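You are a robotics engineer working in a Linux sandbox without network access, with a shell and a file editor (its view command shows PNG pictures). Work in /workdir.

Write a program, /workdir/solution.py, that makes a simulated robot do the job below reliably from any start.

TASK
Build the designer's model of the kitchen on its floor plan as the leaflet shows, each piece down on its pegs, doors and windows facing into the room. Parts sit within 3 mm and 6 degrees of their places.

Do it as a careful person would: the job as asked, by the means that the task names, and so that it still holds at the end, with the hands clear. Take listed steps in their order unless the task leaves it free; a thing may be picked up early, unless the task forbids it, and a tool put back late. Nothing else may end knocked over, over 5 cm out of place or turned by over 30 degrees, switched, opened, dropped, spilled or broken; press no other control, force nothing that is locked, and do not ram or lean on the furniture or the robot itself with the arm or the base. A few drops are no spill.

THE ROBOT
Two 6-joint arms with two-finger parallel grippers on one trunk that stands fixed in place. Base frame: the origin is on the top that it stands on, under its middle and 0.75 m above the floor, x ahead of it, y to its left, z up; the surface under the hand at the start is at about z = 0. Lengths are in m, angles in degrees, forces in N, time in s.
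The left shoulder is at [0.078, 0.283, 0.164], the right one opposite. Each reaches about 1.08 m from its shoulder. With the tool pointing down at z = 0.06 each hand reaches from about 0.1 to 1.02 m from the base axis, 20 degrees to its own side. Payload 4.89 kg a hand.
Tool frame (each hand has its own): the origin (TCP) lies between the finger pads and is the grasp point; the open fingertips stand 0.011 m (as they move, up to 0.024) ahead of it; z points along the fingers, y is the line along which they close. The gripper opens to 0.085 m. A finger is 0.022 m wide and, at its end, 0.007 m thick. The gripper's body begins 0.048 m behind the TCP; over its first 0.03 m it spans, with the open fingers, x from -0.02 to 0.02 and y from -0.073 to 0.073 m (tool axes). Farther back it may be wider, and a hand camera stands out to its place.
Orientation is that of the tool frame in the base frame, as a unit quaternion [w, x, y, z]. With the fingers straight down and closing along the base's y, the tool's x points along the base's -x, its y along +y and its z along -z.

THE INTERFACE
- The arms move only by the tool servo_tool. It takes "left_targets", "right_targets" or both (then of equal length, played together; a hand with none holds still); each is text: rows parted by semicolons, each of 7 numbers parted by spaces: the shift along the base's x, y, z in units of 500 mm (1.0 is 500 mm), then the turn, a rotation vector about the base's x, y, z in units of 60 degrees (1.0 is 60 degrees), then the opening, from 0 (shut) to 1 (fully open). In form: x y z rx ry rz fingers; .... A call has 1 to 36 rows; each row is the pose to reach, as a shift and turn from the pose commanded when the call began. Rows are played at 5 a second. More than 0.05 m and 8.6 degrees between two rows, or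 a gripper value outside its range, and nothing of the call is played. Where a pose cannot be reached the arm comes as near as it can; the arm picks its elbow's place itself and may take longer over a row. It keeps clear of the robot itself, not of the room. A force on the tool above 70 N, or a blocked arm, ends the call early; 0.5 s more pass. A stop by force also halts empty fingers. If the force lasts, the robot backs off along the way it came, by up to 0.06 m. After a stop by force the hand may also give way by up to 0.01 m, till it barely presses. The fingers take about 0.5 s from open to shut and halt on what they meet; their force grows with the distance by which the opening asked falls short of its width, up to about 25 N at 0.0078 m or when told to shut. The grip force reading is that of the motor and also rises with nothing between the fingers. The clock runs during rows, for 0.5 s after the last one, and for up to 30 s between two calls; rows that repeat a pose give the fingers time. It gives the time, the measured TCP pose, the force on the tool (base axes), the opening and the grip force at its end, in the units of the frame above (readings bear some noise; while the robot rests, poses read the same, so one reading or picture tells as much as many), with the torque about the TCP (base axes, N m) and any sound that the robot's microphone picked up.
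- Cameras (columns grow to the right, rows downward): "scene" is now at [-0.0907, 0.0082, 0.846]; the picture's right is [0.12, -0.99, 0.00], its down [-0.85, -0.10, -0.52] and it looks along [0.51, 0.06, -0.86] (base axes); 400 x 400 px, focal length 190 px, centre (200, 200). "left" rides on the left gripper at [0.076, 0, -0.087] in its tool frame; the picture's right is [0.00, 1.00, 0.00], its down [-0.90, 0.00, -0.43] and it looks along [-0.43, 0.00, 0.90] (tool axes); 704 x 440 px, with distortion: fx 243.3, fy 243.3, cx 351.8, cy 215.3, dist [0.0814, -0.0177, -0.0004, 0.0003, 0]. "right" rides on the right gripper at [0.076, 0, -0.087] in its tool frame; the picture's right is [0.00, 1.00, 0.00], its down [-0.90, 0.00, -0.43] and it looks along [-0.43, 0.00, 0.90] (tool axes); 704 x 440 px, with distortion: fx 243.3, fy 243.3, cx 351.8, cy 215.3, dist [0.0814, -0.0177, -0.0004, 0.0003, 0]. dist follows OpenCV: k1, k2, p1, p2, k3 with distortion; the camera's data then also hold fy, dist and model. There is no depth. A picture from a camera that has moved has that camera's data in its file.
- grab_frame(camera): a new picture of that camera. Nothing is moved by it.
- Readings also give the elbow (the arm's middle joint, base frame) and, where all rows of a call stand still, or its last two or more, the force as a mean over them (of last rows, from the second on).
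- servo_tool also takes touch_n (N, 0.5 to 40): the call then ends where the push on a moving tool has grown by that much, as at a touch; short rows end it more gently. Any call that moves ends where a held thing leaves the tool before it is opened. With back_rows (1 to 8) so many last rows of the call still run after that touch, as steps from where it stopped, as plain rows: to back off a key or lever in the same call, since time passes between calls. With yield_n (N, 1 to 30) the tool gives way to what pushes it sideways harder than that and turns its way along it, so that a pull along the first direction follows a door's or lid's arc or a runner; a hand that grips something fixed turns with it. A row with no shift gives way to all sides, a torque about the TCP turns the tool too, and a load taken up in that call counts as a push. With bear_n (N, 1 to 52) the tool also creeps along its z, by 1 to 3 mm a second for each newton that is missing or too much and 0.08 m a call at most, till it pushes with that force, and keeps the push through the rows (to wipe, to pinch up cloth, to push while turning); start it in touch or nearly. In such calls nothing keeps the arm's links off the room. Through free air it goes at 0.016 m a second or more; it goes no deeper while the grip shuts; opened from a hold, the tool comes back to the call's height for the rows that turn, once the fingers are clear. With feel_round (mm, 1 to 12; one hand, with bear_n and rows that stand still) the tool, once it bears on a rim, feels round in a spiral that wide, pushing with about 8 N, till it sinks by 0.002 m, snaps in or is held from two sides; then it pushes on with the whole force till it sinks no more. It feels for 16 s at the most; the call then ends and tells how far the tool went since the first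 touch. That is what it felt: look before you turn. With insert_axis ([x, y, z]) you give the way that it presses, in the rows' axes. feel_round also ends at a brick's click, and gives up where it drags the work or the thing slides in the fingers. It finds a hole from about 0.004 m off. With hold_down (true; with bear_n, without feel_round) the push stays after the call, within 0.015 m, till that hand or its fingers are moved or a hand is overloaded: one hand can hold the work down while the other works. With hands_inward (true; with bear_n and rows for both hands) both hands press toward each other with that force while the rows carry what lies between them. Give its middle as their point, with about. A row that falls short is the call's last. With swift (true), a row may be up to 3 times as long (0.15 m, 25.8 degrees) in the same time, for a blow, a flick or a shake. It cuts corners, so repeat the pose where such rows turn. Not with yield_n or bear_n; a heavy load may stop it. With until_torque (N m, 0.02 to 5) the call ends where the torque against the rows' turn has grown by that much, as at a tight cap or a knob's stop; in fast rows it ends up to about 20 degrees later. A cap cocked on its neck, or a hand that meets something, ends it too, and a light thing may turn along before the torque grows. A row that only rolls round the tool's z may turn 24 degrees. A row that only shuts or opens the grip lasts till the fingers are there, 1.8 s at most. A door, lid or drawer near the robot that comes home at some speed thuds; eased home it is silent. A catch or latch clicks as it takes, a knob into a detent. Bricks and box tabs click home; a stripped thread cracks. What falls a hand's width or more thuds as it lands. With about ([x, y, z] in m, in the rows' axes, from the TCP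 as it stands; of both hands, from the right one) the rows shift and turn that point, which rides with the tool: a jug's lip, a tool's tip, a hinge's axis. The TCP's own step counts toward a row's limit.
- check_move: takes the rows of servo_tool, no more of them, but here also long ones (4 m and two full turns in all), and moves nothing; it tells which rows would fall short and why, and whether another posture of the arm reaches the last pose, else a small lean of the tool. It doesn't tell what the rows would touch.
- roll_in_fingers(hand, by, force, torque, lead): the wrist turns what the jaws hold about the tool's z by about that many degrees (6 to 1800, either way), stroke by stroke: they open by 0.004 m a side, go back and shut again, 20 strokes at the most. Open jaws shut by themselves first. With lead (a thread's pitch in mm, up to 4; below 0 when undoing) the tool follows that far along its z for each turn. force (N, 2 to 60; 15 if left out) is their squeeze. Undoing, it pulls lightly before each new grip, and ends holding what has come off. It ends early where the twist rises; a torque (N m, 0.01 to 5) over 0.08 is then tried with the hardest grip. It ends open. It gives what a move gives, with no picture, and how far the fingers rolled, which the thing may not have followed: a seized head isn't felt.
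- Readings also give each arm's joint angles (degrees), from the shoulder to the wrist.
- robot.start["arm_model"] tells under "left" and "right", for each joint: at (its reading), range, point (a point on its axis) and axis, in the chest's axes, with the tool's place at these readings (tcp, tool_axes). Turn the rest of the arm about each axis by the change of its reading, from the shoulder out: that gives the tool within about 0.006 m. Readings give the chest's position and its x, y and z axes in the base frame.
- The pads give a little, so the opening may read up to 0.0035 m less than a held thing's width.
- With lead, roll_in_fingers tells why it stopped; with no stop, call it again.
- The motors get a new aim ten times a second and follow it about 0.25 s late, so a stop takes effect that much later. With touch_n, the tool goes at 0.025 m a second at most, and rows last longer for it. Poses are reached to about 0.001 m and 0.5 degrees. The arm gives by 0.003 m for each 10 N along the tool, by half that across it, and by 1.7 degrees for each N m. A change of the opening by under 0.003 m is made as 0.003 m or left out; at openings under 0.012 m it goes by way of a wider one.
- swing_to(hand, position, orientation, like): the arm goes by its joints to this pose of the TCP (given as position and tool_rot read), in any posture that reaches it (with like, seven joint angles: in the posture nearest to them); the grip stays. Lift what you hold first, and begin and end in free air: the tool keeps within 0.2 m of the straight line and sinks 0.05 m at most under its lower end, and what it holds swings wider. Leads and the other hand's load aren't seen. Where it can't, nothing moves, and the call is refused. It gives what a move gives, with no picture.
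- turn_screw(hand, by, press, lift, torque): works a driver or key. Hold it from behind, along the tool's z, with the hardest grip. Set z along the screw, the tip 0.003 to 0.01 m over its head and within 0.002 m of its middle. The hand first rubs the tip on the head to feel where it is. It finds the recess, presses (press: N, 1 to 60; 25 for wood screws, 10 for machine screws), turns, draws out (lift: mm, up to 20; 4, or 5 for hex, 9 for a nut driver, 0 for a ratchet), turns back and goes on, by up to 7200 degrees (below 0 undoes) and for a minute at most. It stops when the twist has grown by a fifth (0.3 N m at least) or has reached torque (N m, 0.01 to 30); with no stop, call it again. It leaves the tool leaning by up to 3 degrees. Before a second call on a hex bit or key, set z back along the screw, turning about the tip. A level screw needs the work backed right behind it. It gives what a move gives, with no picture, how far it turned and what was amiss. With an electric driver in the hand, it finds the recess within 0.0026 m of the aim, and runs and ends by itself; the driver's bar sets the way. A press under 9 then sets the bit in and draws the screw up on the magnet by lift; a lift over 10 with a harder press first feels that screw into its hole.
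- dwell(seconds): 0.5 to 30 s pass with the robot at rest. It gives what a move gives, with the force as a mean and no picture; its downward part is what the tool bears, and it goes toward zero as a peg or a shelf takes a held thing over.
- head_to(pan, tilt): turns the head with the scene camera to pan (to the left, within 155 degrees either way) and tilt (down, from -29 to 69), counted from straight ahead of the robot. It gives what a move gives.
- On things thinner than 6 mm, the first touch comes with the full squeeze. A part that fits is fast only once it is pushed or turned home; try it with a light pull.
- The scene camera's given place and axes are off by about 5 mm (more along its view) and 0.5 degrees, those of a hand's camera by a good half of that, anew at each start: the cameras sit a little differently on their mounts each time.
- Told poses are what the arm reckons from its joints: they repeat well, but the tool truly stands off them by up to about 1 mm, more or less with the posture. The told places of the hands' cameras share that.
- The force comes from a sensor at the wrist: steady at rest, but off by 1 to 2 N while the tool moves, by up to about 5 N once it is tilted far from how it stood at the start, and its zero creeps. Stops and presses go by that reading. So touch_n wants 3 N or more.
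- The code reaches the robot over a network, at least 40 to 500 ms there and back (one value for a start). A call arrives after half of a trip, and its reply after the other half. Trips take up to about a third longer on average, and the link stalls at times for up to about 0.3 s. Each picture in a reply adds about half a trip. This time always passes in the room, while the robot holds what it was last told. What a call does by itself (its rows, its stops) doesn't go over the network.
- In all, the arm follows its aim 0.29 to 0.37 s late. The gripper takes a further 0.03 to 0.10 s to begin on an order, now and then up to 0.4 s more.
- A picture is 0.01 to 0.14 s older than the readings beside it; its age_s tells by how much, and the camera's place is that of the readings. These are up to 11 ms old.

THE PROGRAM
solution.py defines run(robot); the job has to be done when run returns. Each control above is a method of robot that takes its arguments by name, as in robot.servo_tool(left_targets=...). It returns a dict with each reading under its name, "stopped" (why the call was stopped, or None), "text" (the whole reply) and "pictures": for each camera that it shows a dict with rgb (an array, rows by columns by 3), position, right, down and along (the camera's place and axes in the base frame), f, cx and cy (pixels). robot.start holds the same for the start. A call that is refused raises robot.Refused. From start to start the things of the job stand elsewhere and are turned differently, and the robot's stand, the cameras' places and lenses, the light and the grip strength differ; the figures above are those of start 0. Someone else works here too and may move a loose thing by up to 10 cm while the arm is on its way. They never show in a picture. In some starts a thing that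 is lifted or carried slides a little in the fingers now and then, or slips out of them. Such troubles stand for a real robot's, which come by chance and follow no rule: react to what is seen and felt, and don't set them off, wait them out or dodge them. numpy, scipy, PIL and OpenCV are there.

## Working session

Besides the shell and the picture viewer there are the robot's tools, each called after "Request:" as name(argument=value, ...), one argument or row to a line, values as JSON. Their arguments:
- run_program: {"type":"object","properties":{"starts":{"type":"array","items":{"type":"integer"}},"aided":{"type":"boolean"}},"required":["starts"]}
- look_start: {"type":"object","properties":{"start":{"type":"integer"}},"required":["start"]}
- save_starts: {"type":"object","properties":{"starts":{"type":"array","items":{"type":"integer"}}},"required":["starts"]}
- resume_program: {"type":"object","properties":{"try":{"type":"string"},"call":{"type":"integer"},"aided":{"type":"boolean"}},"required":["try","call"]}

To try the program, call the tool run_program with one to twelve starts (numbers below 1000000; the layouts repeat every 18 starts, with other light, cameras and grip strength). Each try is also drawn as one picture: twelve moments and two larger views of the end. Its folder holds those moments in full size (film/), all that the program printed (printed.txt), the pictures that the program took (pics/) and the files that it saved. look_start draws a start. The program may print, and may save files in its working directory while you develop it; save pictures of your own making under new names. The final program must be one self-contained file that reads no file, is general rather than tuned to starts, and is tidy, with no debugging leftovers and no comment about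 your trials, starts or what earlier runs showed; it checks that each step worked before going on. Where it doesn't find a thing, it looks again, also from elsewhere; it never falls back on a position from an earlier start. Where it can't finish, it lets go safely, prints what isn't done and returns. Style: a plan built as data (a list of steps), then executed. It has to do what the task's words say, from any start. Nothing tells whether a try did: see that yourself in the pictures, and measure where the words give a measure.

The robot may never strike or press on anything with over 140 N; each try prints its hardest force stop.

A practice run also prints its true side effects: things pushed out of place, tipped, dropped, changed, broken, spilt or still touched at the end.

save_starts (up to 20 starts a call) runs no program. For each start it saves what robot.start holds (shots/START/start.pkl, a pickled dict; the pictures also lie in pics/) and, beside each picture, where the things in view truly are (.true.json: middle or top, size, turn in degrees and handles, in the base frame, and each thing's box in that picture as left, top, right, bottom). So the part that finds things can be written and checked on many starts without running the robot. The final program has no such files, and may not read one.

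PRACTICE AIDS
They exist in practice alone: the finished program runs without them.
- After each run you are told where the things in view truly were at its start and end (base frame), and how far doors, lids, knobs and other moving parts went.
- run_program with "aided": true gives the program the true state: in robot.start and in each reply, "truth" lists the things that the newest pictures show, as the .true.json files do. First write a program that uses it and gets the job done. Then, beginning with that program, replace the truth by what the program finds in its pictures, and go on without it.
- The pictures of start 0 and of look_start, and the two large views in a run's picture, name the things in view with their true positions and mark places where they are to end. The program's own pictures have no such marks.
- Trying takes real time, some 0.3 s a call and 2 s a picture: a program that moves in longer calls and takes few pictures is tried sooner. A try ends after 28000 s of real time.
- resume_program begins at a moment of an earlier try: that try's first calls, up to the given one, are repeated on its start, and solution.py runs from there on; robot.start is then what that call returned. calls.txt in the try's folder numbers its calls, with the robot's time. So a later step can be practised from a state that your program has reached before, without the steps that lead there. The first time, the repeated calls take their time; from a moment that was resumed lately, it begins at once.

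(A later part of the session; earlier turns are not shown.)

```bash
cd /workdir && cat dev/m_base.py dev/m_solid.py dev/m_body.py
```

```text
import collections
import contextlib
import functools
import heapq
import itertools
from dataclasses import dataclass, field, replace

import cv2
import numpy as np
from scipy import ndimage
from scipy.spatial.transform import Rotation

# ----------------------------------------------------------------------------
# Geometry.  A pose is a 4 x 4 matrix; lengths are in m and angles in degrees.
# ----------------------------------------------------------------------------

MM = 0.001
X, Y, Z = np.eye(3)


def turn(rotvec):
    return Rotation.from_rotvec(np.radians(rotvec)).as_matrix()


def rotvec_of(matrix):
    return np.degrees(Rotation.from_matrix(matrix[:3, :3]).as_rotvec())


def pose(position=(0, 0, 0), axes=np.eye(3)):
    result = np.eye(4)
    result[:3, :3], result[:3, 3] = axes, position
    return result


def flat_pose(x, y, z, yaw):
    return pose((x, y, z), turn(yaw * Z))


def inv(frame):
    return pose(-frame[:3, :3].T @ frame[:3, 3], frame[:3, :3].T)


def apply(frame, points):
    return np.asarray(points) @ frame[:3, :3].T + frame[:3, 3]


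def shifted(frame, shift):
    return pose(frame[:3, 3] + shift, frame[:3, :3])


def yaw_of(frame):
    return np.degrees(np.arctan2(frame[1, 0], frame[0, 0]))


def wrap(angle):
    return (angle + 180) % 360 - 180


def unit(vectors):
    return vectors / np.maximum(np.linalg.norm(vectors, axis=-1, keepdims=True), 1e-12)


def cross(a, b):
    return np.array([a[1] * b[2] - a[2] * b[1], a[2] * b[0] - a[0] * b[2], a[0] * b[1] - a[1] * b[0]])


def spaced(start, end, step):
    """Points from start to end, at most a step apart."""
    way = np.subtract(end, start)
    count = max(int(np.ceil(np.sqrt(way @ way) / step)), 1)
    return start + np.arange(count + 1)[:, None] / count * way


class Boxes:
    """A set of turned boxes: their middles, axes and half sizes."""

    def __init__(self, middles=(), axes=(), halves=()):
        self.middles = np.reshape(middles, (-1, 3))
        self.axes = np.reshape(axes, (-1, 3, 3))
        self.halves = np.reshape(halves, (-1, 3))

    @classmethod
    def spanning(cls, *spans):
        """Boxes from (x0, x1, y0, y1, z0, z1), given in mm."""
        ends = np.reshape(spans, (-1, 3, 2)) * MM
        return cls(ends.mean(2), [np.eye(3)] * len(ends), np.ptp(ends, axis=2) / 2)

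    def __len__(self):
        return len(self.middles)

    def __add__(self, other):
        return Boxes(*(np.concatenate([getattr(self, name), getattr(other, name)])
                       for name in ("middles", "axes", "halves")))

    def __getitem__(self, index):
        return Boxes(self.middles[index], self.axes[index], self.halves[index])

    def at(self, frame):
        return Boxes(apply(frame, self.middles), frame[:3, :3] @ self.axes, self.halves)

    def grown(self, margin):
        return Boxes(self.middles, self.axes, self.halves + margin)

    def widened(self, margin):
        """The boxes grown sideways only."""
        return Boxes(self.middles, self.axes, self.halves + margin * np.sqrt(np.maximum(1 - self.axes[:, 2] ** 2, 0)))

    def corners(self):
        signs = np.array(list(itertools.product((-1, 1), repeat=3)))
        return self.middles[:, None] + (signs * self.halves[:, None]) @ self.axes.transpose(0, 2, 1)

    def distances(self, points):
        """Distance of each point from each box, as boxes by points."""
        local = (np.reshape(points, (1, -1, 3)) - self.middles[:, None]) @ self.axes
        return np.linalg.norm(np.maximum(np.abs(local) - self.halves[:, None], 0), axis=2)

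    def hide(self, eye, points):
        """Which of the points lie behind or inside a box, as seen from the eye."""
        origin = (eye - self.middles)[:, None] @ self.axes
        ways = (points - eye) @ self.axes + 1e-12
        near = (-np.sign(ways) * self.halves[:, None] - origin) / ways
        far = (np.sign(ways) * self.halves[:, None] - origin) / ways
        enter, leave = near.max(2), far.min(2)
        return ((enter < leave) & (enter < 1) & (leave > 0)).any(0)

    def gap(self, other, enough=0.05):
        """The least gap to the other boxes, below zero where they overlap."""
        if not len(self) or not len(other):
            return enough
        reach = np.linalg.norm(self.halves, axis=1)
        theirs, mine = np.nonzero(other.distances(self.middles) - reach < enough)
        if not len(mine):
            return enough
        first, second = self.axes[mine].transpose(0, 2, 1), other.axes[theirs].transpose(0, 2, 1)
        crossed = unit(np.cross(first[:, :, None], second[:, None]).reshape(-1, 9, 3))
        ways = np.concatenate([first, second, crossed], axis=1)
        apart = np.abs(ways @ (other.middles[theirs] - self.middles[mine])[:, :, None])
        apart -= np.abs(ways @ self.axes[mine]) @ self.halves[mine][:, :, None]
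        apart -= np.abs(ways @ other.axes[theirs]) @ other.halves[theirs][:, :, None]
        apart[np.linalg.norm(ways, axis=2) < 0.5] = -np.inf
        return min(enough, apart.max(axis=1).min())


@dataclass
class Balls:
    """A set of balls, which stands for the round links of an arm."""
    middles: np.ndarray
    radii: np.ndarray

    def __add__(self, other):
        return Balls(np.vstack([self.middles, other.middles]), np.r_[self.radii, other.radii])

    def gap(self, other):
        if isinstance(other, Boxes):
            return (other.distances(self.middles) - self.radii).min(initial=1.0)
        apart = np.linalg.norm(self.middles[:, None] - other.middles, axis=2)
        return (apart - self.radii[:, None] - other.radii).min()

    def hide(self, eye, points):
        ways, offsets = unit(points - eye), self.middles - eye
        along = ways @ offsets.T
        aside = (offsets ** 2).sum(1) - along ** 2
        before = along < np.linalg.norm(points - eye, axis=1)[:, None]
        return ((aside < self.radii ** 2) & (along > 0) & before).any(1)


# ----------------------------------------------------------------------------
# The robot's shape
# ----------------------------------------------------------------------------

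DOWN = np.diag([-1.0, 1.0, -1.0])
FULL_OPENING = 0.085
WRIST_BEHIND_TCP, WRIST_ASIDE, WRIST_LINK = 0.242, 0.134, 0.1
UPPER_ARM, FOREARM, FOLDED_ARM, SHOULDER_SWEEP = 0.425, 0.392, 0.113, 0.23
CAMERA_AT = np.array([0.076, 0, -0.087])
HEAD_POST = Boxes.spanning((-160, 35, -45, 45, 0, 60), (-160, -25, -14, 14, 0, 900))


def tool_pose(position, yaw, lean=(0, 0, 0)):
    """The tool pointing down, turned by yaw and then leaned by a rotation vector."""
    return pose(position, turn(lean) @ turn(yaw * Z) @ DOWN)


def fingertip_reach(width):
    """How far the fingertips stand ahead of the TCP at an opening."""
    return np.sqrt(0.0571 ** 2 - (0.0376 - (FULL_OPENING - width) / 2) ** 2) - 0.0323


@functools.lru_cache(maxsize=None)
def hand_boxes(width_mm):
    """The gripper in the tool frame: the two pads first, the camera and its stalk last."""
    half, tip = width_mm / 2, fingertip_reach(width_mm * MM) / MM
    knee = (59, -62 - 0.58 * half)
    bars = [((half + 3.5, tip - 34.5), (half + 3.5, tip - 3.5), 7, 22),
            ((half + 10, tip - 40), (half + 10, tip - 9), 6, 15),
            ((half + 8, tip - 43), (half + 24.5, tip - 52), 13, 28),
            ((half + 7.5, tip - 44), (12.7, -79), 12, 39),
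            ((half + 24.5, tip - 52), knee, 13, 28),
            (knee, (30, -86), 14, 20)]
    boxes = Boxes()
    for start, end, thickness, breadth in bars:
        for side in (1, -1):
            ends = np.array([(0, side * y, z) for y, z in (start, end)]) * MM
            way = unit(ends[1] - ends[0])
            size = breadth * MM, thickness * MM, np.linalg.norm(ends[1] - ends[0]) + thickness * MM
            boxes += Boxes(ends.mean(0), np.column_stack([X, np.cross(way, X), way]), np.divide(size, 2))
    return boxes + Boxes.spanning((-15, 15, -22, 22, -104, -49), (-15, 15, -42, 42, -104, -66),
                                  (-38, 38, -38, 38, -160, -102), (-58, -37, -17, 17, -123, -82),
                                  (37, 66, -4, 4, -126, -104), (62, 97, -12, 12, -118, -81))


def hand_at(tool, width):
    return hand_boxes(round(width / MM)).at(tool)


def tubes(*parts):
    """Balls along tubes, each given by its two ends and its radius."""
    chains = [spaced(start, end, 0.5 * radius) for start, end, radius in parts]
    return Balls(np.vstack(chains), np.repeat([part[2] for part in parts], [len(chain) for chain in chains]))


class Posture:
    """How an arm stands, elbow up, for a tool pose: its plane's heading, its wrist's twist and its links.

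    The slack is the reach that it has to spare; below zero, the pose is out of reach.
    """

    def __init__(self, shoulder, tool):
        inward = -np.sign(shoulder[1])
        self.shoulder, self.along = shoulder, tool[:3, 2]
        self.wrist = tool[:3, 3] - WRIST_BEHIND_TCP * self.along
        x, y, _ = self.wrist - shoulder
        radius = np.hypot(x, y)
        heading = np.arctan2(y, x) - inward * np.arcsin(WRIST_ASIDE / max(radius, WRIST_ASIDE))
        across = np.array([-np.sin(heading), np.cos(heading), 0])
        self.heading, self.aside, self.hinge = np.degrees(heading), inward * across, unit(cross(self.along, across))
        self.twist = np.degrees(np.arctan2(-self.hinge @ tool[:3, 1], -self.hinge @ tool[:3, 0]))
        self.fore_end = self.wrist - WRIST_LINK * self.hinge - WRIST_ASIDE * self.aside
        length = np.linalg.norm(self.fore_end - shoulder)
        chord = (self.fore_end - shoulder) / length
        self.slack = min(radius - WRIST_ASIDE, length - FOLDED_ARM, UPPER_ARM + FOREARM - length)
        part = min((length ** 2 + UPPER_ARM ** 2 - FOREARM ** 2) / (2 * length), UPPER_ARM)
        self.elbow = shoulder + part * chord + np.sqrt(UPPER_ARM ** 2 - part ** 2) * cross(chord, across)

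    def foot(self):
        return tubes((self.shoulder * [1, 1, -0.2], self.shoulder * [1, 1, -0.15], 0.082),
                     (self.shoulder * [1, 1, 0.2], self.shoulder + 0.02 * Z, 0.062))

    def upper(self):
        shoulder, elbow, aside = self.shoulder, self.elbow, self.aside
        return tubes((shoulder, shoulder + 0.155 * aside, 0.06), (shoulder + 0.138 * aside, elbow + 0.138 * aside, 0.055),
                     (elbow + 0.165 * aside, elbow + 0.01 * aside, 0.062))

    def outer(self):
        """The end of the forearm, and the wrist."""
        fore_end, wrist = self.fore_end, self.wrist
        return tubes((0.36 * self.elbow + 0.64 * fore_end, fore_end, 0.043),
                     (fore_end - 0.02 * self.aside, fore_end + WRIST_ASIDE * self.aside, 0.043),
                     (wrist - (WRIST_LINK + 0.03) * self.hinge, wrist, 0.043),
                     (wrist - 0.03 * self.along, wrist + 0.08 * self.along, 0.043))

    def moving(self):
        return self.upper + tubes((self.elbow, self.outer.middles[0], 0.043)) + self.outer

    @property
    def links(self):
        return self.foot + self.moving
```

```bash
cd /workdir && cat dev/m_view.py dev/m_kit.py
```

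```text
# ----------------------------------------------------------------------------
# Pictures, and fitting the edges of a known shape to them
# ----------------------------------------------------------------------------

def nudged(frame, values):
    """A pose moved along and turned about its own axes: three shifts, three turns."""
    return frame @ pose(values[:3], turn(values[3:6]))


class View:
    """A picture with its camera's pose, and what of it the robot itself covers."""

    def __init__(self, picture, mount=np.zeros(6), covers=()):
        self.rgb = picture["rgb"].astype(np.float32)
        self.focal = np.array([picture["f"], picture.get("fy", picture["f"])])
        self.centre = np.array([picture["cx"], picture["cy"]])
        self.lens = np.asarray(picture.get("dist", np.zeros(5)), float)
        axes = np.column_stack([picture["right"], picture["down"], picture["along"]])
        self.told = pose(picture["position"], Rotation.from_matrix(axes).as_matrix())
        self.camera = nudged(self.told, mount)
        self.free = self.uncovered(covers)

    @property
    def eye(self):
        return self.camera[:3, 3]

    def uncovered(self, covers, coarse=4):
        rows, columns = self.rgb.shape[:2]
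        grid = np.mgrid[:rows:coarse, :columns:coarse][::-1].transpose(1, 2, 0) + (coarse - 1) / 2
        matrix = np.array([[self.focal[0], 0, self.centre[0]], [0, self.focal[1], self.centre[1]], Z])
        flat = cv2.undistortPoints(grid.reshape(-1, 1, 2), matrix, self.lens).reshape(-1, 2)
        far = apply(self.camera, unit(np.column_stack([flat, np.ones(len(flat))])))
        covered = np.zeros(len(far), bool)
        for solid in covers:
            covered |= solid.hide(self.eye, far)
        covered = ndimage.binary_dilation(covered.reshape(grid.shape[:2]))
        free = ~np.kron(covered, np.ones((coarse, coarse), bool))[:rows, :columns]
        free[:3] = free[-3:] = free[:, :3] = free[:, -3:] = False
        return free

    def pixels(self, points):
        """Where points of the camera's own frame show; off the picture if they don't."""
        depth = points[..., 2]
        x, y = (points[..., i] / np.maximum(depth, 1e-6) for i in (0, 1))
        square = x * x + y * y
        shown = (depth > 0.01) & (square < 3.0)
        square = np.minimum(square, 3.0)
        k1, k2, p1, p2, k3 = self.lens
        bulge = 1 + square * (k1 + square * (k2 + square * k3))
        bent = np.stack([x * bulge + 2 * p1 * x * y + p2 * (square + 2 * x * x),
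                         y * bulge + 2 * p2 * x * y + p1 * (square + 2 * y * y)], axis=-1)
        return np.where(shown[..., None], bent * self.focal + self.centre, -50.0)

    def project(self, points):
        return self.pixels(apply(inv(self.camera), points))

    def shows(self, pixels):
        rows, columns = self.free.shape
        return self.free[np.clip(pixels[..., 1] + 0.5, 0, rows - 1).astype(int),
                         np.clip(pixels[..., 0] + 0.5, 0, columns - 1).astype(int)]

    def colours(self, pixels, how=cv2.INTER_CUBIC):
        maps = pixels.reshape(-1, pixels.shape[-2], 2).astype(np.float32)
        found = cv2.remap(self.rgb, maps, None, how, borderMode=cv2.BORDER_REPLICATE)
        return found.reshape(*pixels.shape[:-1], 3)

    def find_edges(self, pixels, normals, radius, rising):
        """Along each normal: the offset of the best edge within the radius, its strength and its log contrast."""
        steps = np.arange(-radius - 3, radius + 3.01, 0.5)
        lines = pixels[:, None] + steps[:, None] * normals[:, None]
        sideways = (normals[:, ::-1] * [1, -1])[:, None]
        profile = sum(self.colours(lines + shift * sideways) for shift in (-1, 0, 1)) / 3
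        slope = 2 * ndimage.gaussian_filter1d(profile, 1.3, axis=1, order=1)
        strength = np.where(rising[:, None], np.maximum(slope @ [0.2, 0.3, 0.5], 0), np.sqrt((slope ** 2).mean(2)))
        before, here, after = strength[:, 5:-7], strength[:, 6:-6], strength[:, 7:-5]
        offsets = steps[6:-6]
        peak = (here >= before) & (here > after)
        merit = peak * np.sqrt(here) * np.exp(-(offsets / radius) ** 2)
        best = np.arange(len(pixels)), merit.argmax(1)
        bend = np.minimum(before[best] - 2 * here[best] + after[best], -1e-6)
        fine = 0.25 * (before[best] - after[best]) / bend
        level = np.log(np.maximum(profile.mean(2), 3))
        contrast = np.clip(level[best[0], best[1] + 11] - level[best[0], best[1] + 1], -1.3, 1.3)
        return offsets[best[1]] + np.clip(fine, -0.25, 0.25), here[best] * peak[best], contrast


# Sorts of edges: a body's; the rim of a bright, flat area; an inked line round such an area.  The last
# two run counter-clockwise.  In a blurred picture an inked line shows some pixels to its bright side,
# and any other edge some to its dark side for each unit of log contrast.
BODY, RIM, INK = range(3)
FAINT_EDGE, BLUR_SHIFTS, BLUR_DOUBTS = 2.0, np.array([0.6, 0.3]), (0.3, 0.15)


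@dataclass
class Outline:
    """Sample points on a shape's edges, with each edge's direction and sort, and the shape's solid."""
    points: np.ndarray
    ways: np.ndarray
    sorts: np.ndarray
    solid: Boxes = field(default_factory=Boxes)

    @classmethod
    def of(cls, edges, step, sort):
        points, ways = [], []
        for start, end in np.asarray(edges, float):
            length = np.linalg.norm(end - start)
            inset = min(1.5 * MM, 0.3 * length) * unit(end - start)
            samples = spaced(start + inset, end - inset, min(step, max(length / 6, 2 * MM)))
            points += list(samples)
            ways += [unit(end - start)] * len(samples)
        return cls(np.reshape(points, (-1, 3)), np.reshape(ways, (-1, 3)), np.full(len(points), sort))

    @classmethod
    def of_blocks(cls, blocks, solid):
        """The outer edges of blocks that may adjoin each other."""
        edges = [(corners[i], corners[i | bit]) for corners in blocks.corners()
                 for bit in (4, 2, 1) for i in range(8) if not i & bit]
        whole = cls.of(edges, 3 * MM, BODY)
        first, second = np.roll(whole.ways, 1, axis=1), np.roll(whole.ways, 2, axis=1)
        filled = sum((solid.distances(whole.points + 0.6 * MM * (a * first + b * second)) == 0).any(0)
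                     for a in (-1, 1) for b in (-1, 1))
        return cls(whole.points[filled == 1], whole.ways[filled == 1], whole.sorts[filled == 1], solid)

    @classmethod
    def of_drum(cls, radius, height):
        """The two rims of an upright cylinder."""
        spokes = np.array([turn(angle * Z) @ X for angle in range(0, 360, 12)])
        core = Boxes([height / 2 * Z] * 6, [turn(angle * Z) for angle in range(0, 90, 15)],
                     [(0.7 * radius, 0.7 * radius, height / 2)] * 6)
        return cls(np.vstack([radius * spokes, radius * spokes + height * Z]), np.tile(np.cross(Z, spokes), (2, 1)),
                   np.full(2 * len(spokes), BODY), core)

    def __add__(self, other):
        return Outline(np.vstack([self.points, other.points]), np.vstack([self.ways, other.ways]),
                       np.r_[self.sorts, other.sorts], self.solid + other.solid)

    def at(self, frame):
        return Outline(apply(frame, self.points), self.ways @ frame[:3, :3].T, self.sorts, self.solid.at(frame))

    def only(self, chosen):
        return Outline(self.points[chosen], self.ways[chosen], self.sorts[chosen], self.solid)

    def seen(self, view, frame, others):
        """The samples that a view shows of the shape at a pose."""
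        points = apply(frame, self.points)
        index = np.flatnonzero(view.shows(view.project(points)))
        blockers = self.solid.grown(-0.15 * MM).at(frame) + others
        return index[~blockers.hide(view.eye, points[index])]

    def crowded(self, view, frame, index):
        """Which of some samples lie on inner edges, too near the shape's border to show apart from it."""
        eye = apply(inv(frame), view.eye)
        rays = unit(self.points[index] - eye)
        pixel = unit(np.cross(rays, self.ways[index])) / view.focal[0]
        near, far = (self.solid.hide(eye, eye + rays + count * pixel) & self.solid.hide(eye, eye + rays - count * pixel)
                     for count in (0.05, 3.5))
        return near & ~far


@dataclass
class Match:
    """What one view says about an outline: for each sample, where the edge was found."""
    view: View
    index: np.ndarray
    normals: np.ndarray
    found: np.ndarray
    strength: np.ndarray
    blur: np.ndarray         # how each of the two blur shifts bears on each sample
    misses: np.ndarray = None

    @property
    def hits(self):
        return (self.strength > FAINT_EDGE) & (np.abs(self.misses) < 1.0)


def match_edges(outline, view, frame, others, radius, shift):
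    index = outline.seen(view, frame, others)
    points = apply(frame, outline.points[index])
    pixels = view.project(points)
    tangents = view.project(points + MM * outline.ways[index] @ frame[:3, :3].T) - pixels
    scale = MM * view.focal[0] / np.linalg.norm(points - view.eye, axis=1)
    keep = np.linalg.norm(tangents, axis=1) > 0.3 * scale
    if (outline.sorts == BODY).all():
        keep &= ~outline.crowded(view, frame, index)
    index, pixels, normals = index[keep], pixels[keep] + shift, unit(tangents[keep])[:, ::-1] * [1, -1]
    if len(index) < 3:
        return None
    offsets, strength, contrast = view.find_edges(pixels, normals, radius, outline.sorts[index] != BODY)
    inked = outline.sorts[index] == INK
    return Match(view, index, normals, pixels + offsets[:, None] * normals, strength,
                 np.column_stack([inked, -contrast * ~inked]))


def fit_outline(outline, views, frame_for, doubts, radii, others=Boxes(), slack=1e-3):
    """Adjust values, which start at zero, till the outline lies on the pictures' edges.

    frame_for(values, view) is the shape's pose as that view sees it; doubts tell how far each value may
    well be off, and slack how many pixels each picture may be; radii are the search widths, in pixels,
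    of the successive rounds.  Returns the values, their covariance and the last round's matches.
    """
    count, steps = len(doubts), np.diag(doubts) * 1e-3
    doubts = np.r_[doubts, BLUR_DOUBTS, np.full(2 * len(views), slack)]
    values, stiffness, matches = np.zeros(len(doubts)), np.diag(doubts ** -2), []

    def misses_at(trial):
        return np.concatenate([((m.view.project(apply(frame_for(trial, m.view), outline.points[m.index])) - m.found)
                                * m.normals).sum(1) + m.blur @ BLUR_SHIFTS for m in matches])

    for radius in radii:
        matches = [match_edges(outline, view, frame_for(values[:count], view), others, radius, shift)
                   for view, shift in zip(views, values[count + 2:].reshape(-1, 2))]
        matches = [m for m in matches if m]
        if not matches:
            break
        misses = misses_at(values[:count])
        plain = np.vstack([np.hstack([m.blur] + [m.normals * (view is m.view) for view in views]) for m in matches])
        slopes = np.column_stack([(misses_at(values[:count] + step) - misses) / step.sum() for step in steps] + [plain])
        misses += plain @ values[count:]
        trust = np.clip((np.concatenate([m.strength for m in matches]) - FAINT_EDGE) / 6, 0, 1)
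        change = np.zeros(len(doubts))
        for softness in np.array([0.5, 0.3, 0.2, 0.15, 0.15]) * radius + 0.15:
            weights = trust / (1 + ((misses + slopes @ change) / softness) ** 2) ** 2
            stiffness = slopes.T @ (weights[:, None] * slopes) + np.diag(doubts ** -2)
            change = -np.linalg.solve(stiffness, slopes.T @ (weights * misses) + values / doubts ** 2)
        values = values + change
        ends = np.cumsum([len(m.index) for m in matches])[:-1]
        for m, part in zip(matches, np.split(misses + slopes @ change, ends)):
            m.misses = part
    return values[:count], np.linalg.inv(stiffness)[:count, :count], matches


def share_hit(matches):
    """The share of the expected edge points that were found in place."""
    return np.concatenate([m.hits for m in matches]).mean() if matches else 0.0


@dataclass
class Fit:
    """A fitted pose, with the covariance of its six values."""
    pose: np.ndarray
    covariance: np.ndarray
    index: np.ndarray        # the outline's samples that should show,
    hits: np.ndarray         # whether each was found in place,
    axes: np.ndarray         # and along which of the shape's axes its edge runs

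    @property
    def count(self):
        return len(self.hits)

    @property
    def share(self):
        return self.hits.sum() / max(self.count, 1)

    @property
    def even_share(self):
        """The share, with the short edges counting about as much as the long ones."""
        weights = 1 / (np.bincount(self.axes)[self.axes] + 10)
        return weights @ self.hits / max(weights.sum(), 1e-6)

    @property
    def merit(self):
        """The even share, taken with doubt where few points show."""
        return self.even_share * self.count / (self.count + 12)


def fit_pose(outline, views, guess, doubts, radii, others=Boxes(), about=(0, 0, 0), slack=1e-3):
    """Fit a shape's whole pose; the doubts are along and about its own axes, at a point of it."""
    def frame_for(values, _=None):
        return nudged(guess @ pose(about), values) @ pose(np.negative(about))

    values, covariance, matches = fit_outline(outline, views, frame_for, doubts, radii, others, slack)
    index = np.array([k for m in matches for k in m.index], int)
    return Fit(frame_for(values), covariance, index, np.array([hit for m in matches for hit in m.hits], bool),
               np.abs(outline.ways[index]).argmax(1))


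def slid(frame, values):
    """A pose shifted on the table and turned about the vertical."""
    return pose(frame[:3, 3] + [values[0], values[1], 0], turn(values[2] * Z) @ frame[:3, :3])


CELL = 2 * MM


def grid_over(x0, x1, y0, y1):
    """Points of a level plane: x runs with the columns and y with the rows."""
    return np.dstack(np.meshgrid(np.arange(x0, x1, CELL), np.arange(y0, y1, CELL))).astype(np.float32)


def edge_field(views, height, grid):
    """Edges at a height on which the views agree, as complex numbers at twice their normal's angle."""
    points = np.dstack([grid, np.full(grid.shape[:2], height, np.float32)])
    total, weight = np.zeros(grid.shape[:2], np.complex64), np.full(grid.shape[:2], 0.5, np.float32)
    for view in views:
        coarse = view.project(points[::4, ::4]).astype(np.float32)
        near = (np.linalg.norm(points[::4, ::4] - view.eye, axis=2) < 0.55) & view.shows(coarse)
        if not near.any():
            continue
        part = tuple(slice(4 * span.start, 4 * span.stop) for span in ndimage.find_objects(near.astype(int))[0])
        pixels = view.project(points[part])
        level = cv2.GaussianBlur(np.log(view.colours(pixels, cv2.INTER_LINEAR) + 12), (0, 0), 0.6)
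        slope = cv2.Sobel(level, -1, 1, 0, scale=1 / 8) + 1j * cv2.Sobel(level, -1, 0, 1, scale=1 / 8)
        square = (slope ** 2).sum(2) / 3
        shown = cv2.erode(view.shows(pixels).astype(np.uint8), np.ones((5, 5)))
        total[part] += shown * square / (cv2.dilate(np.abs(square), np.ones((3, 3))) + 0.04 ** 2)
        weight[part] += shown
    return total / weight


class Turned:
    """An edge field laid anew along a yaw, for scoring rectangles that are turned that way."""

    def __init__(self, edges, grid, yaw):
        rows, columns = edges.shape
        self.yaw, axes = yaw, turn(yaw * Z)[:2, :2]
        corners = np.array([(0, 0), (columns, 0), (0, rows), (columns, rows)]) @ axes
        first, size = corners.min(0), np.ptp(corners, axis=0).astype(int) + 1
        self.frame = flat_pose(*(grid[0, 0] + CELL * axes @ first), 0, yaw)
        across = (edges * np.exp(-2j * np.radians(yaw))).real.astype(np.float32)
        self.across = cv2.warpAffine(across, np.column_stack([axes, axes @ first]), tuple(size),
                                     flags=cv2.INTER_LINEAR | cv2.WARP_INVERSE_MAP)

    def sides(self, x0, x1, y0, y1):
        """For each cell as the origin: how well each side of a rectangle, in mm, lies on an edge."""
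        x0, x1, y0, y1 = np.multiply((x0, x1, y0, y1), MM / CELL)
        along_y = cv2.blur(self.across, (1, int(y1 - y0 - 1) | 1))
        along_x = cv2.blur(-self.across, (int(x1 - x0 - 1) | 1, 1))
        x, y = (x0 + x1) / 2, (y0 + y1) / 2
        return [cv2.warpAffine(image, np.array([(1, 0, -dx), (0, 1, -dy)]), image.shape[::-1])
                for image, dx, dy in ((along_y, x0, y), (along_y, x1, y), (along_x, x, y0), (along_x, x, y1))]

    def place(self, row, column):
        return self.frame @ pose((column * CELL, row * CELL, 0))


# ----------------------------------------------------------------------------
# The kit and the plan, in mm.  The floor plan's frame lies under the plate's middle, with x to the
# right and y to the back wall; a piece's frame lies under its middle and, once built, has those axes.
# ----------------------------------------------------------------------------

PLATE_SPAN, PLATE_TOP, SHEET_INSET, PEG = (-178, 178, -131, 131), 20, 0.85, 6
NEAR, RIGHT, LEFT = (0, -1, 0), (1, 0, 0), (-1, 0, 0)


def pair(x, y, about=(0, 0)):
    return (about[0] - x, about[1] - y), (about[0] + x, about[1] + y)


def peg_boxes(places, height):
    return Boxes.spanning(*[(x - 2, x + 2, y - 2, y + 2, height, height + PEG) for x, y in places])


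def spots(columns, rows, width, height):
    """Marks of one size on a face, as seen from outside: to the right of its middle line, and up."""
    return tuple((x, y, width, height) for x in columns for y in rows)


@dataclass(frozen=True, eq=False)
class Kind:
    """A kind of piece."""
    name: str
    size: tuple
    holes: tuple
    pegs: tuple = ()
    front: tuple = None      # the side with doors or windows
    marks: tuple = ()        # the dark knobs, seams and panes on that side
    parts: tuple = ()        # its blocks, if it is more than one plain block
    fittings: tuple = ()     # what else stands out from it
    lopsided: bool = False   # it has no front, but its pegs or blocks tell one end from the other
    speckled: bool = None    # whether it is, where that alone tells it from another kind
    round: bool = False
    racked: bool = False     # it comes standing on a peg strip

    def half(self):
        return np.multiply(self.size, MM / 2)

    def middle(self):
        return self.half * Z

    def hole_points(self):
        return np.array([(x, y, 0) for x, y in self.holes]) * MM

    def blocks(self):
        x, y, z = self.size
        return Boxes.spanning(*(self.parts or [(-x / 2, x / 2, -y / 2, y / 2, 0, z)]))

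    def solid(self):
        return self.blocks + peg_boxes(self.pegs, self.size[2]) + Boxes.spanning(*self.fittings)

    def outline(self):
        if self.round:
            return Outline.of_drum(self.half[0], (self.size[2] - 1) * MM)
        return Outline.of_blocks(self.blocks, self.solid)

    @property
    def free_turns(self):
        """The turns about its upright axis that leave it the same."""
        return range(0, 360, 30) if self.round else (0,) if self.front or self.lopsided else (0, 180)


CHEST = Kind("drawer chest", (79, 33, 50), pair(25, 0), pair(25, 0, (0, 7.5)), NEAR,
             spots((-19.7, 19.7), (12, 26.3, 40.6), 8, 2))
FRIDGE = Kind("fridge", (50, 42, 98), pair(14, 0), pair(14, 0), NEAR, ((-14, 60.5, 10, 16), (-4, 51, 1, 94)))
NICHE = Kind("beadboard niche", (79, 18, 27), pair(25, 0), pair(25, 0), NEAR,
             spots(range(-36, 37, 4), (13.5,), 0.5, 27))
CUPBOARD = Kind("fridge cupboard", (50, 42, 32), pair(14, 0), (), NEAR, spots((-4, 4), (5.7,), 2, 2) + ((0, 16, 0.3, 30),))
PANTRY = Kind("pantry", (27, 33, 125), pair(0, 8), ((0, 0),), NEAR, spots((0,), (43.5, 55.5), 2, 2))
CHINA = Kind("china cupboard", (79, 22, 47), pair(25, 0, (0, 2)), (), NEAR,
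             spots((-29.6, -9.9, 9.9, 29.6), (23.5,), 13.5, 40))
CROWN = Kind("crown molding", (136, 33, 12), pair(54.5, 0), speckled=False)
KNEE_WALL = Kind("knee wall", (106, 20, 58), pair(35, 0), pair(35, 0))
ISLAND_BASE = Kind("island base", (48, 118, 43), pair(0, 40), pair(0, 40), RIGHT,
                   spots((-38.7, 0, 38.7), (36.6,), 6.5, 2) + spots((-38.7, 0, 38.7), (27.5,), 2, 2))
SINK_UNIT = Kind("sink unit", (32, 133, 41), pair(0, 45), pair(0, 45), RIGHT,
                 spots((-49.8, -16.6, 16.6, 49.8), (34.8,), 6, 2) + spots((-49.8, -16.6, 16.6, 49.8), (25.7,), 2, 2))
BALUSTRADE = Kind("balustrade", (106, 12, 52), pair(35, 0), lopsided=True,
                  parts=((-41, 53, -6, 6, 42.5, 52), (-53, 53, -7, 7, 0, 10), (-53, -41, -6, 6, 10, 58)),
                  fittings=((-41, 52, -2, 2, 10, 42.5),))
ISLAND_TOP = Kind("island top", (55, 126, 10), pair(0, 40))
COUNTER = Kind("sink counter", (34, 135, 10), pair(0, 45), pair(0, 7, (-2, 48)), lopsided=True, speckled=True,
               fittings=((-15, -1, -2, 2, 10, 24),))
BIN = Kind("pedal bin", (16, 16, 23), ((0, 0),), round=True)
MICROWAVE = Kind("microwave", (20, 28, 17), pair(0, 7), (), RIGHT,
                 spots((-13.2, 6, 13.2), (8.5,), 1.6, 17) + spots((0,), (1, 16), 28, 2))
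ARCH = Kind("arch", (116, 12, 140), pair(48, 0), racked=True,
            parts=((-58, 58, -6, 6, 113, 140), (-58, -38, -6, 6, 0, 113), (38, 58, -6, 6, 0, 113)),
            fittings=((-38, 38, -5.5, 5.5, 100, 113),))
HUTCH_WALL = Kind("hutch wall", (224, 12, 140), pair(85, 0), racked=True)
PATIO_WALL = Kind("patio door wall", (12, 236, 125), pair(0, 90), (), LEFT, spots((-27, 27), (56.5,), 50, 99), racked=True)
WINDOW_WALL = Kind("window wall", (12, 236, 110), pair(0, 90), (), RIGHT, spots((-75.5, -45.5, -15.5), (80,), 26, 32),
                   racked=True)


@dataclass(frozen=True, eq=False)
class Step:
    """Put a piece of a kind down on its pegs, with its frame at a point of the floor plan's frame."""
    number: int              # the leaflet's; steps of one number may come in any order
    kind: Kind
    at: tuple

    @property
    def pose(self):
        return pose(np.multiply(self.at, MM))

    @property
    def footprint(self):
        (x, y, _), (width, depth, _) = self.at, self.kind.size
        return x - width / 2, x + width / 2, y - depth / 2, y + depth / 2

    def rests_on(self, other):
        return other.at[2] < self.at[2] and self.kind.blocks.at(self.pose).gap(other.kind.solid.at(other.pose)) < -MM


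PLAN = [
    Step(2, CHEST, (89.4, 95.3, 20)),
    Step(2, FRIDGE, (-6, 90.8, 20)),
    Step(3, NICHE, (89.4, 102.8, 70)),
    Step(3, CUPBOARD, (-6, 90.8, 118)),
    Step(4, PANTRY, (35, 95.3, 20)),
    Step(4, CHINA, (89.4, 100.8, 97)),
    Step(4, PANTRY, (143.9, 95.3, 20)),
    Step(5, CROWN, (89.4, 95.3, 145)),
    Step(6, KNEE_WALL, (104.6, -109, 20)),
    Step(6, ISLAND_BASE, (-32.8, -55.2, 20)),
    Step(6, SINK_UNIT, (-140.6, -51.2, 20)),
    Step(7, BALUSTRADE, (104.6, -109, 78)),
    Step(7, ISLAND_TOP, (-32.8, -55.2, 63)),
    Step(7, COUNTER, (-140.6, -51.2, 61)),
    Step(8, BIN, (-139.8, 61.8, 20)),
    Step(8, MICROWAVE, (-142.6, -3.2, 71)),
    Step(9, HUTCH_WALL, (59.3, 119, 20)),
    Step(9, ARCH, (-113.3, 119, 20)),
    Step(10, PATIO_WALL, (165.1, -6, 20)),
    Step(10, WINDOW_WALL, (-165.1, -6, 20)),
]
```

```bash
cd /workdir && cat dev/m_floor.py dev/m_arm.py dev/m_plan.py
```

```text
# ----------------------------------------------------------------------------
# The floor plan and the leaflet
# ----------------------------------------------------------------------------

def rectangle(x0, x1, y0, y1, z):
    """The edges of a level rectangle, given in mm, counter-clockwise."""
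    corners = np.array([(x0, y0, z), (x1, y0, z), (x1, y1, z), (x0, y1, z)]) * MM
    return list(zip(corners, np.roll(corners, -1, axis=0)))


def plate_outline(footprints):
    """The floor plan's sheet, whose drawing is shrunk with it to lie just inside the plate's edges."""
    shrink = 1 - SHEET_INSET / np.abs(PLATE_SPAN)
    inked = [edge for span in footprints for edge in rectangle(*span * shrink, PLATE_TOP)]
    return Outline.of(rectangle(*PLATE_SPAN * shrink, PLATE_TOP), 4 * MM, RIM) + Outline.of(inked, 4 * MM, INK)


FOOTPRINTS = [step.footprint for step in PLAN if step.at[2] == PLATE_TOP]
LARGE_FOOTPRINTS = [(x0, x1, y0, y1) for x0, x1, y0, y1 in FOOTPRINTS if min(x1 - x0, y1 - y0) > 18 and max(x1 - x0, y1 - y0) > 40]
PLATE_ROUGH, PLATE_FINE = plate_outline(LARGE_FOOTPRINTS), plate_outline(FOOTPRINTS)
LEAFLET_LEAN = pose((0, 0, 6.5 * MM), turn(60 * X))
LEAFLET_OUTLINE = Outline.of(rectangle(-210, 210, 0, 269, 0), 8 * MM, RIM)
LEAFLET_SOLID = (Boxes.spanning((-211, 211, -2, 271, -8, 1)).at(LEAFLET_LEAN)
                 + Boxes.spanning((-211, 211, -2, 180, 0, 8), (-211, 211, 60, 180, 0, 100), (-211, 211, 110, 180, 100, 240)))


def spot_plate(views):
    """The plate's rough pose: where its rim and its large footprints show best."""
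    grid = grid_over(-0.05, 0.75, -0.42, 0.42)
    edges, best = edge_field(views, PLATE_TOP * MM, grid), (-np.inf, None)
    for yaw in range(0, 360, 2):
        laid = Turned(edges, grid, yaw)
        scores = sum(sum(laid.sides(*span)) for span in [PLATE_SPAN, *LARGE_FOOTPRINTS])
        if scores.max() > best[0]:
            best = scores.max(), laid.place(*np.unravel_index(scores.argmax(), scores.shape))
    return best[1]


def calibrate(views, floor, mount):
    """The plate's pose and one camera's error on its mount, from views at several yaws and first guesses."""
    doubts = [10 * MM, 10 * MM, 3] + [4 * MM] * 3 + [0.5] * 3
    for outline, radii in (PLATE_ROUGH, (3, 2) if mount.any() else (10, 8, 5, 3)), (PLATE_FINE, (2, 1.5, 1.5)):
        def as_seen(values, view):
            return view.camera @ inv(nudged(view.told, mount + values[3:])) @ slid(floor, values)

        values, _, matches = fit_outline(outline, views, as_seen, doubts, radii)
        floor, mount = slid(floor, values), mount + values[3:]
    return floor, mount, share_hit(matches)


def find_leaflet(views, floor):
    """The pose of the leaflet's lower edge, looked for behind the plate."""
    best = -1, None
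    for x, y in itertools.product((-0.04, -0.013, 0.013, 0.04), (0.15, 0.175, 0.2)):
        guess = floor @ pose((x, y, 0))
        values, _, matches = fit_outline(LEAFLET_OUTLINE, views, lambda v, _: slid(guess, v) @ LEAFLET_LEAN,
                                         [0.03, 0.03, 6], (20, 12, 8, 5, 3))
        best = max(best, (share_hit(matches), slid(guess, values)), key=lambda found: found[0])
    return best[1]


# ----------------------------------------------------------------------------
# An arm: its moves and its camera
# ----------------------------------------------------------------------------

ROW_SHIFT, ROW_TURN, MOST_ROWS, ROWS_A_SECOND = 0.045, 8.0, 36, 5
TOUCH = 5.0
PARKS = ((0.44, 0.42, 0.32), (0.46, 0.3, 0.38), (0.34, 0.64, 0.3), (0.44, 0.2, 0.43))


class Trouble(Exception):
    """A step went wrong in a way that a fresh look may mend."""


class Arm:
    def __init__(self, robot, side):
        self.robot, self.side, self.reading = robot, side, robot.start
        self.shoulder = np.add(robot.start["chest position"], robot.start["arm_model"][side]["point"][0])
        self.inward = -np.sign(self.shoulder[1])
        self.aim, self.opening = self.tool, FULL_OPENING
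        self.mount = np.zeros(6)
        self.parks = [tool_pose((x, -self.inward * y, z), 0) for x, y, z in PARKS]
        self.other = self.load = None
        self.barred = []         # the poses that it has failed to get to

    @property
    def tool(self):
        w, x, y, z = self.reading[f"{self.side}_tool_rot"]
        return pose(self.reading[f"{self.side}_position"], Rotation.from_quat([x, y, z, w]).as_matrix())

    @property
    def width(self):
        return self.reading[f"{self.side}_width"]

    @property
    def force(self):
        return np.array(self.reading[f"{self.side}_contact_force"])

    @property
    def cargo(self):
        """The solid of what the hand holds, in the tool's frame."""
        return self.load.piece.kind.solid.at(self.load.hold) if self.load else Boxes()

    @property
    def dropped(self):
        """Whether the fingers have lost their load."""
        return self.load is not None and self.width < self.load.transfer.grip.width / 2

    def posture(self, tool):
        return Posture(self.shoulder, tool)

    def body(self, tool=None):
        """The hand and the links at a tool pose, or as they stand now."""
        tool = self.tool if tool is None else tool
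        return hand_at(tool, self.width), self.posture(tool).links

    def yaw_and_lean(self, tool):
        """A tool pose as tool_pose takes it, with the yaw counted as the wrist winds."""
        axis = np.cross(-Z, tool[:3, 2])
        lean = unit(axis) * np.degrees(np.arctan2(np.linalg.norm(axis), -tool[2, 2]))
        posture = self.posture(tool)
        about = posture.heading + posture.twist
        return about + wrap(yaw_of(turn(-lean) @ tool[:3, :3] @ DOWN) - about), lean

    def between(self, start, end, shift, angle, eased=False):
        """The poses from start to end in steps of at most that shift and angle."""
        (yaw, lean), (end_yaw, end_lean) = self.yaw_and_lean(start), self.yaw_and_lean(end)
        way = end[:3, 3] - start[:3, 3]
        swing = abs(end_yaw - yaw) + np.linalg.norm(end_lean - lean)
        count = int(np.ceil(max(np.linalg.norm(way) / shift, swing / angle, 1)))
        paces = np.r_[0.35, 0.7, np.ones(max(count - 2, 0)), 0.7, 0.35] if eased and count > 1 else np.ones(count)
        return [tool_pose(start[:3, 3] + part * way, yaw + part * (end_yaw - yaw), lean + part * (end_lean - lean))
                for part in np.cumsum(paces) / paces.sum()]

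    def targets(self, poses):
        rows = [np.r_[(row[:3, 3] - self.aim[:3, 3]) / 0.5, rotvec_of(row @ inv(self.aim)) / 60,
                      self.opening / FULL_OPENING] for row in poses]
        return {f"{self.side}_targets": "; ".join(" ".join(f"{value:.6f}" for value in row) for row in rows)}

    def falls_short(self, end):
        """Whether the robot says that it can't go straight to a pose."""
        poses = self.between(self.aim, end, ROW_SHIFT / 2, ROW_TURN)
        return "fall short" in self.robot.check_move(**self.targets(poses))["text"]

    def play(self, poses, **options):
        """Play poses as rows; returns why the robot stopped short, or None."""
        while poses:
            turns = [np.linalg.norm(rotvec_of(b @ inv(a))) for a, b in zip([self.aim] + poses, poses)]
            count = min(MOST_ROWS, np.searchsorted(np.cumsum(turns), 170))
            self.reading = self.robot.servo_tool(**self.targets(poses[:count]), **options)
            self.aim, poses = self.tool if self.reading["stopped"] else poses[count - 1], poses[count:]
            if self.dropped:
                raise Trouble(f"the {self.load.piece.kind.name} has left the fingers")
            if self.reading["stopped"]:
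                return self.reading["stopped"]
        return None

    def move(self, end, pace=1.0, **options):
        """Go straight to a pose through free air.

        The rows count from the commanded pose, which is never told: aim follows it, and is drawn
        toward the readings so that their steady offset drops out but not their scatter.
        """
        for _ in range(2):
            poses = self.between(self.aim, end, pace * ROW_SHIFT, pace * ROW_TURN, eased=True)
            stopped = self.play(poses + [end], **options)
            if stopped:
                raise Trouble(f"the {self.side} arm was {stopped}")
            miss = inv(end) @ self.tool
            if np.linalg.norm(miss[:3, 3]) < 2 * MM and np.linalg.norm(rotvec_of(miss)) < 1:
                self.aim = nudged(end, 0.35 * np.r_[miss[:3, 3], rotvec_of(miss)])
                return
            self.aim = self.tool
            if np.linalg.norm(self.force) > 2 * TOUCH:
                break
        raise Trouble(f"the {self.side} arm fell short")

    def creep(self, end, speed):
        """Go straight to a pose at a speed in m/s, and stop at a touch."""
        self.move(end, speed / ROWS_A_SECOND / ROW_SHIFT, touch_n=TOUCH)

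    def line_up(self, end, pace):
        """Go over a pose without changing height."""
        self.move(shifted(end, (self.aim[2, 3] - end[2, 3]) * Z), pace)

    def set_opening(self, opening):
        self.opening = np.clip(opening, 0, FULL_OPENING)
        self.play([self.aim] * 2)

    def look(self):
        picture = self.robot.grab_frame(camera=self.side)["pictures"][self.side]
        hand, links = self.body()
        return View(picture, self.mount, [hand[:-2].grown(MM), links, *self.other.body()])


# ----------------------------------------------------------------------------
# Room to move in: clear poses, ways and places to look from
# ----------------------------------------------------------------------------

# The table, and the walls and chairs round it.
BOUNDS = Boxes.spanning((-1000, 1500, -1000, 1000, -100, 0), (-1000, 1500, -1000, -770, 0, 1500),
                        (-1000, 1500, 770, 1000, 0, 1500), (1000, 1500, -1000, 1000, 0, 1500),
                        (-1000, -160, -210, 360, 0, 210))
TRAVEL_GAP, TIGHT_GAP, LINK_GAP, SELF_GAP, SPARE_GAP = np.array([14, 1, 4, 22, 8]) * MM
SAFE_HEIGHT, HIGHEST = 0.21, 0.46
FINGER_SWEEP = Boxes.spanning((-11, 11, -25, 25, -30, 25), (-11, 11, -42, 42, -30, 20))
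SIGHTS = unit(np.array([(-0.33, 0, 1), (-0.12, 0.55, 1), (-0.12, -0.55, 1), (0.05, 0, 1)]))


class Room:
    """What one arm has to keep clear of, with a load (in the tool's frame) and at a width, or at any width."""

    def __init__(self, arm, things, other_tool=None, load=Boxes(), width=None, self_gap=SELF_GAP):
        self.arm, self.things, self.load = arm, things + BOUNDS, load
        self.hand = FINGER_SWEEP + hand_at(pose(), FULL_OPENING) if width is None else hand_at(pose(), width)
        self.other_hand, self.other_links = arm.other.body(other_tool)
        self.bases = Balls(np.array([(*each.shoulder[:2], 0.036) for each in (arm, arm.other)]), np.full(2, 0.08))
        self.self_gap, self.slack = self_gap, 0.01

    def own_gaps(self, tool, posture):
        """The gaps between the robot's own parts."""
        moving, inner, hand = posture.moving, posture.foot + posture.upper, self.hand.at(tool)
        for first, second in ((inner, posture.outer), (inner, hand), (moving, self.other_links), (moving, self.other_hand),
                              (self.other_links + self.bases, hand), (hand + self.load.at(tool), self.other_hand)):
            yield first.gap(second)

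    def allow(self, tool, own):
        """Let the arm stay as stretched and as near to things as it is at a pose; with own, also to the robot itself."""
        posture = self.arm.posture(tool)
        self.slack = min(self.slack, posture.slack - MM)
        gaps = (self.things.distances(posture.moving.middles) - posture.moving.radii).min(1, keepdims=True)
        self.things = self.things.grown(np.minimum(gaps - LINK_GAP - 0.5 * MM, 0))
        if own:
            self.self_gap = min(self.self_gap, min(self.own_gaps(tool, posture)) - MM)

    def reaches(self, tool, spare=0.0):
        """Whether the arm reaches a pose without its links coming near anything, itself included."""
        posture = self.arm.posture(tool)
        return (posture.slack > self.slack and abs(posture.twist) < 170
                and posture.moving.gap(self.things) > LINK_GAP + spare
                and all(gap > self.self_gap + spare for gap in self.own_gaps(tool, posture))
                and (posture.foot + posture.upper + self.other_links).gap(self.load.at(tool)) > TIGHT_GAP)

    def clear(self, tool, gap=TRAVEL_GAP, load_gap=None):
        """Whether the arm reaches a pose and its hand and load leave a gap to everything there."""
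        load_gap = gap if load_gap is None else load_gap
        return (self.hand.at(tool).gap(self.things, gap) >= gap
                and self.load.at(tool).gap(self.things, abs(load_gap)) >= load_gap and self.reaches(tool))

    def passable(self, start, end, gap=TRAVEL_GAP, load_gap=None):
        poses = self.arm.between(start, end, 12 * MM, 5)
        if not all(self.clear(poses[k], gap, load_gap) for k in np.argsort(np.arange(len(poses)) % 5, kind="stable")):
            return False
        twists = [self.arm.posture(tool).twist for tool in [start] + poses]
        return np.abs(np.diff(twists)).max() < 30

    def above(self, tool):
        """The first pose straight above a pose at which the hand and its load are well clear of all things."""
        while tool[2, 3] < HIGHEST and (self.hand + self.load).at(tool).gap(self.things, TRAVEL_GAP) < TRAVEL_GAP:
            tool = shifted(tool, 4 * MM * Z)
        return tool

    def plain_way(self, start, goal, lowest):
        """Straight to a goal, or up, across as low as is clear, and down; or None."""
        if min(start[2, 3], goal[2, 3]) >= lowest - MM and self.clear(start) and self.passable(start, goal):
            return [goal]
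        for height in np.arange(max(start[2, 3], goal[2, 3], lowest), HIGHEST, 15 * MM):
            first, last = (shifted(end, (height - end[2, 3]) * Z) for end in (start, goal))
            if self.clear(first) and self.clear(last) and self.passable(first, last):
                upright = all(self.passable(*leg, TIGHT_GAP, -TIGHT_GAP) for leg in ((start, first), (goal, last)))
                return [first, last, goal] if upright else None
        return None

    def escape(self, start):
        """Small steps from a tight corner till the hand gets straight to the open space before the arm; or None."""
        start = self.above(start)
        if not self.reaches(start):
            return None
        yaw, lean = self.arm.yaw_and_lean(start)
        first, steps = np.r_[start[:3, 3], yaw, lean[:2]], np.array([0.025, 0.025, 0.025, 15, 10, 10])
        hub = np.array([0.36, -0.27 * self.arm.inward, 0.33, np.clip(self.arm.posture(start).twist, -150, 150), 0, 0])
        queue, ways = [(0, (0,) * 6, ())], {(): [start]}
        for _ in range(1200):
            _, node, parent = heapq.heappop(queue)
            at = first + steps * node
            tool = tool_pose(at[:3], at[3], (*at[4:], 0))
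            if node not in ways and self.passable(ways[parent][-1], tool):
                ways[node] = ways[parent] + [tool]
                if self.passable(tool, tool_pose(hub[:3], hub[3])):
                    return ways[node] + [tool_pose(hub[:3], hub[3])]
                for move in (*np.eye(6, dtype=int), *-np.eye(6, dtype=int)):
                    left = np.linalg.norm(((at - hub) / steps + move) * [1, 1, 1, 0.4, 0.4, 0.4])
                    heapq.heappush(queue, (left, tuple(node + move), node))
            if not queue:
                break
        return None

    def way(self, start, goal, lowest=0.0):
        """The corners of a clear way to a goal, or None."""
        if not self.reaches(goal) or any(np.allclose(goal, barred, atol=0.02) for barred in self.arm.barred):
            return None
        corners = self.plain_way(start, goal, lowest)
        if corners is None:
            out, back = self.escape(start), self.escape(goal)
            if not (out and back and self.passable(out[-1], back[-1])):
                return None
            rest, corners = out[1:] + back[::-1], out[:1]
            while rest:
                skip = next((k for k in range(len(rest) - 1, 0, -1) if self.passable(corners[-1], rest[k])), 0)
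                corners, rest = corners + [rest[skip]], rest[skip + 1:]
            corners.append(goal)
        return [corner for corner, before in zip(corners, [start] + corners) if not np.allclose(corner, before, atol=0.2 * MM)]

    def vantages(self, points, normals, blockers, distances, earlier, headroom=0.0, squareness=1):
        """Clear tool poses, with the hand above a height, for a picture of points that face along normals.

        The best comes first; slanting looks, the more so with squareness, and places near the eyes of
        earlier pictures count for less.
        """
        target, start, options = points.mean(0), self.arm.aim, []
        start_yaw, _ = self.arm.yaw_and_lean(start)
        for distance, height, bearing in itertools.product(distances, (35, 48, 62, 78), range(0, 360, 20)):
            eye = target + distance * turn(bearing * Z) @ turn(-height * Y) @ X
            rays = points - eye
            facing = np.maximum(-(unit(rays) * normals).sum(1), 0)
            worth = facing ** squareness / (rays ** 2).sum(1) * ~blockers.hide(eye, points)
            for former in earlier:
                worth *= np.clip(np.linalg.norm(unit(eye - target) - unit(former - target)), 0.05, 1)
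            for sight in SIGHTS if worth.any() else ():
                tool = tool_seeing(eye, target, sight)
                if self.arm.posture(tool).slack > self.slack:
                    x, y, z = (rays @ tool[:3, :3]).T
                    framed = (np.abs(y) < 1.2 * z) & (-0.75 * z < x) & (x < 0.27 * z)
                    yaw, lean = self.arm.yaw_and_lean(tool)
                    effort = abs(yaw - start_yaw) / 900 + np.linalg.norm(lean) / 200 + np.linalg.norm(tool[:3, 3] - start[:3, 3]) / 2
                    options.append((worth @ framed / (1 + effort), tool))
        return (tool for merit, tool in sorted(options, key=lambda option: -option[0])
                if merit > 0 and self.hand.at(tool).corners()[..., 2].min() > headroom
                and self.clear(tool, 20 * MM) and self.reaches(tool, SPARE_GAP))


def tool_seeing(eye, target, sight):
    """The least leaning tool pose whose camera, at the eye, has the target along a line of the tool's frame."""
    wanted, level = unit(target - eye), DOWN @ sight
    yaw = np.degrees(np.arctan2(wanted[1], wanted[0]) - np.arctan2(level[1], level[0]))
    level = turn(yaw * Z) @ level
    tool = tool_pose((0, 0, 0), yaw, unit(np.cross(level, wanted)) * np.degrees(np.arccos(min(1, level @ wanted))))
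    return shifted(tool, eye - tool[:3, :3] @ CAMERA_AT)
```

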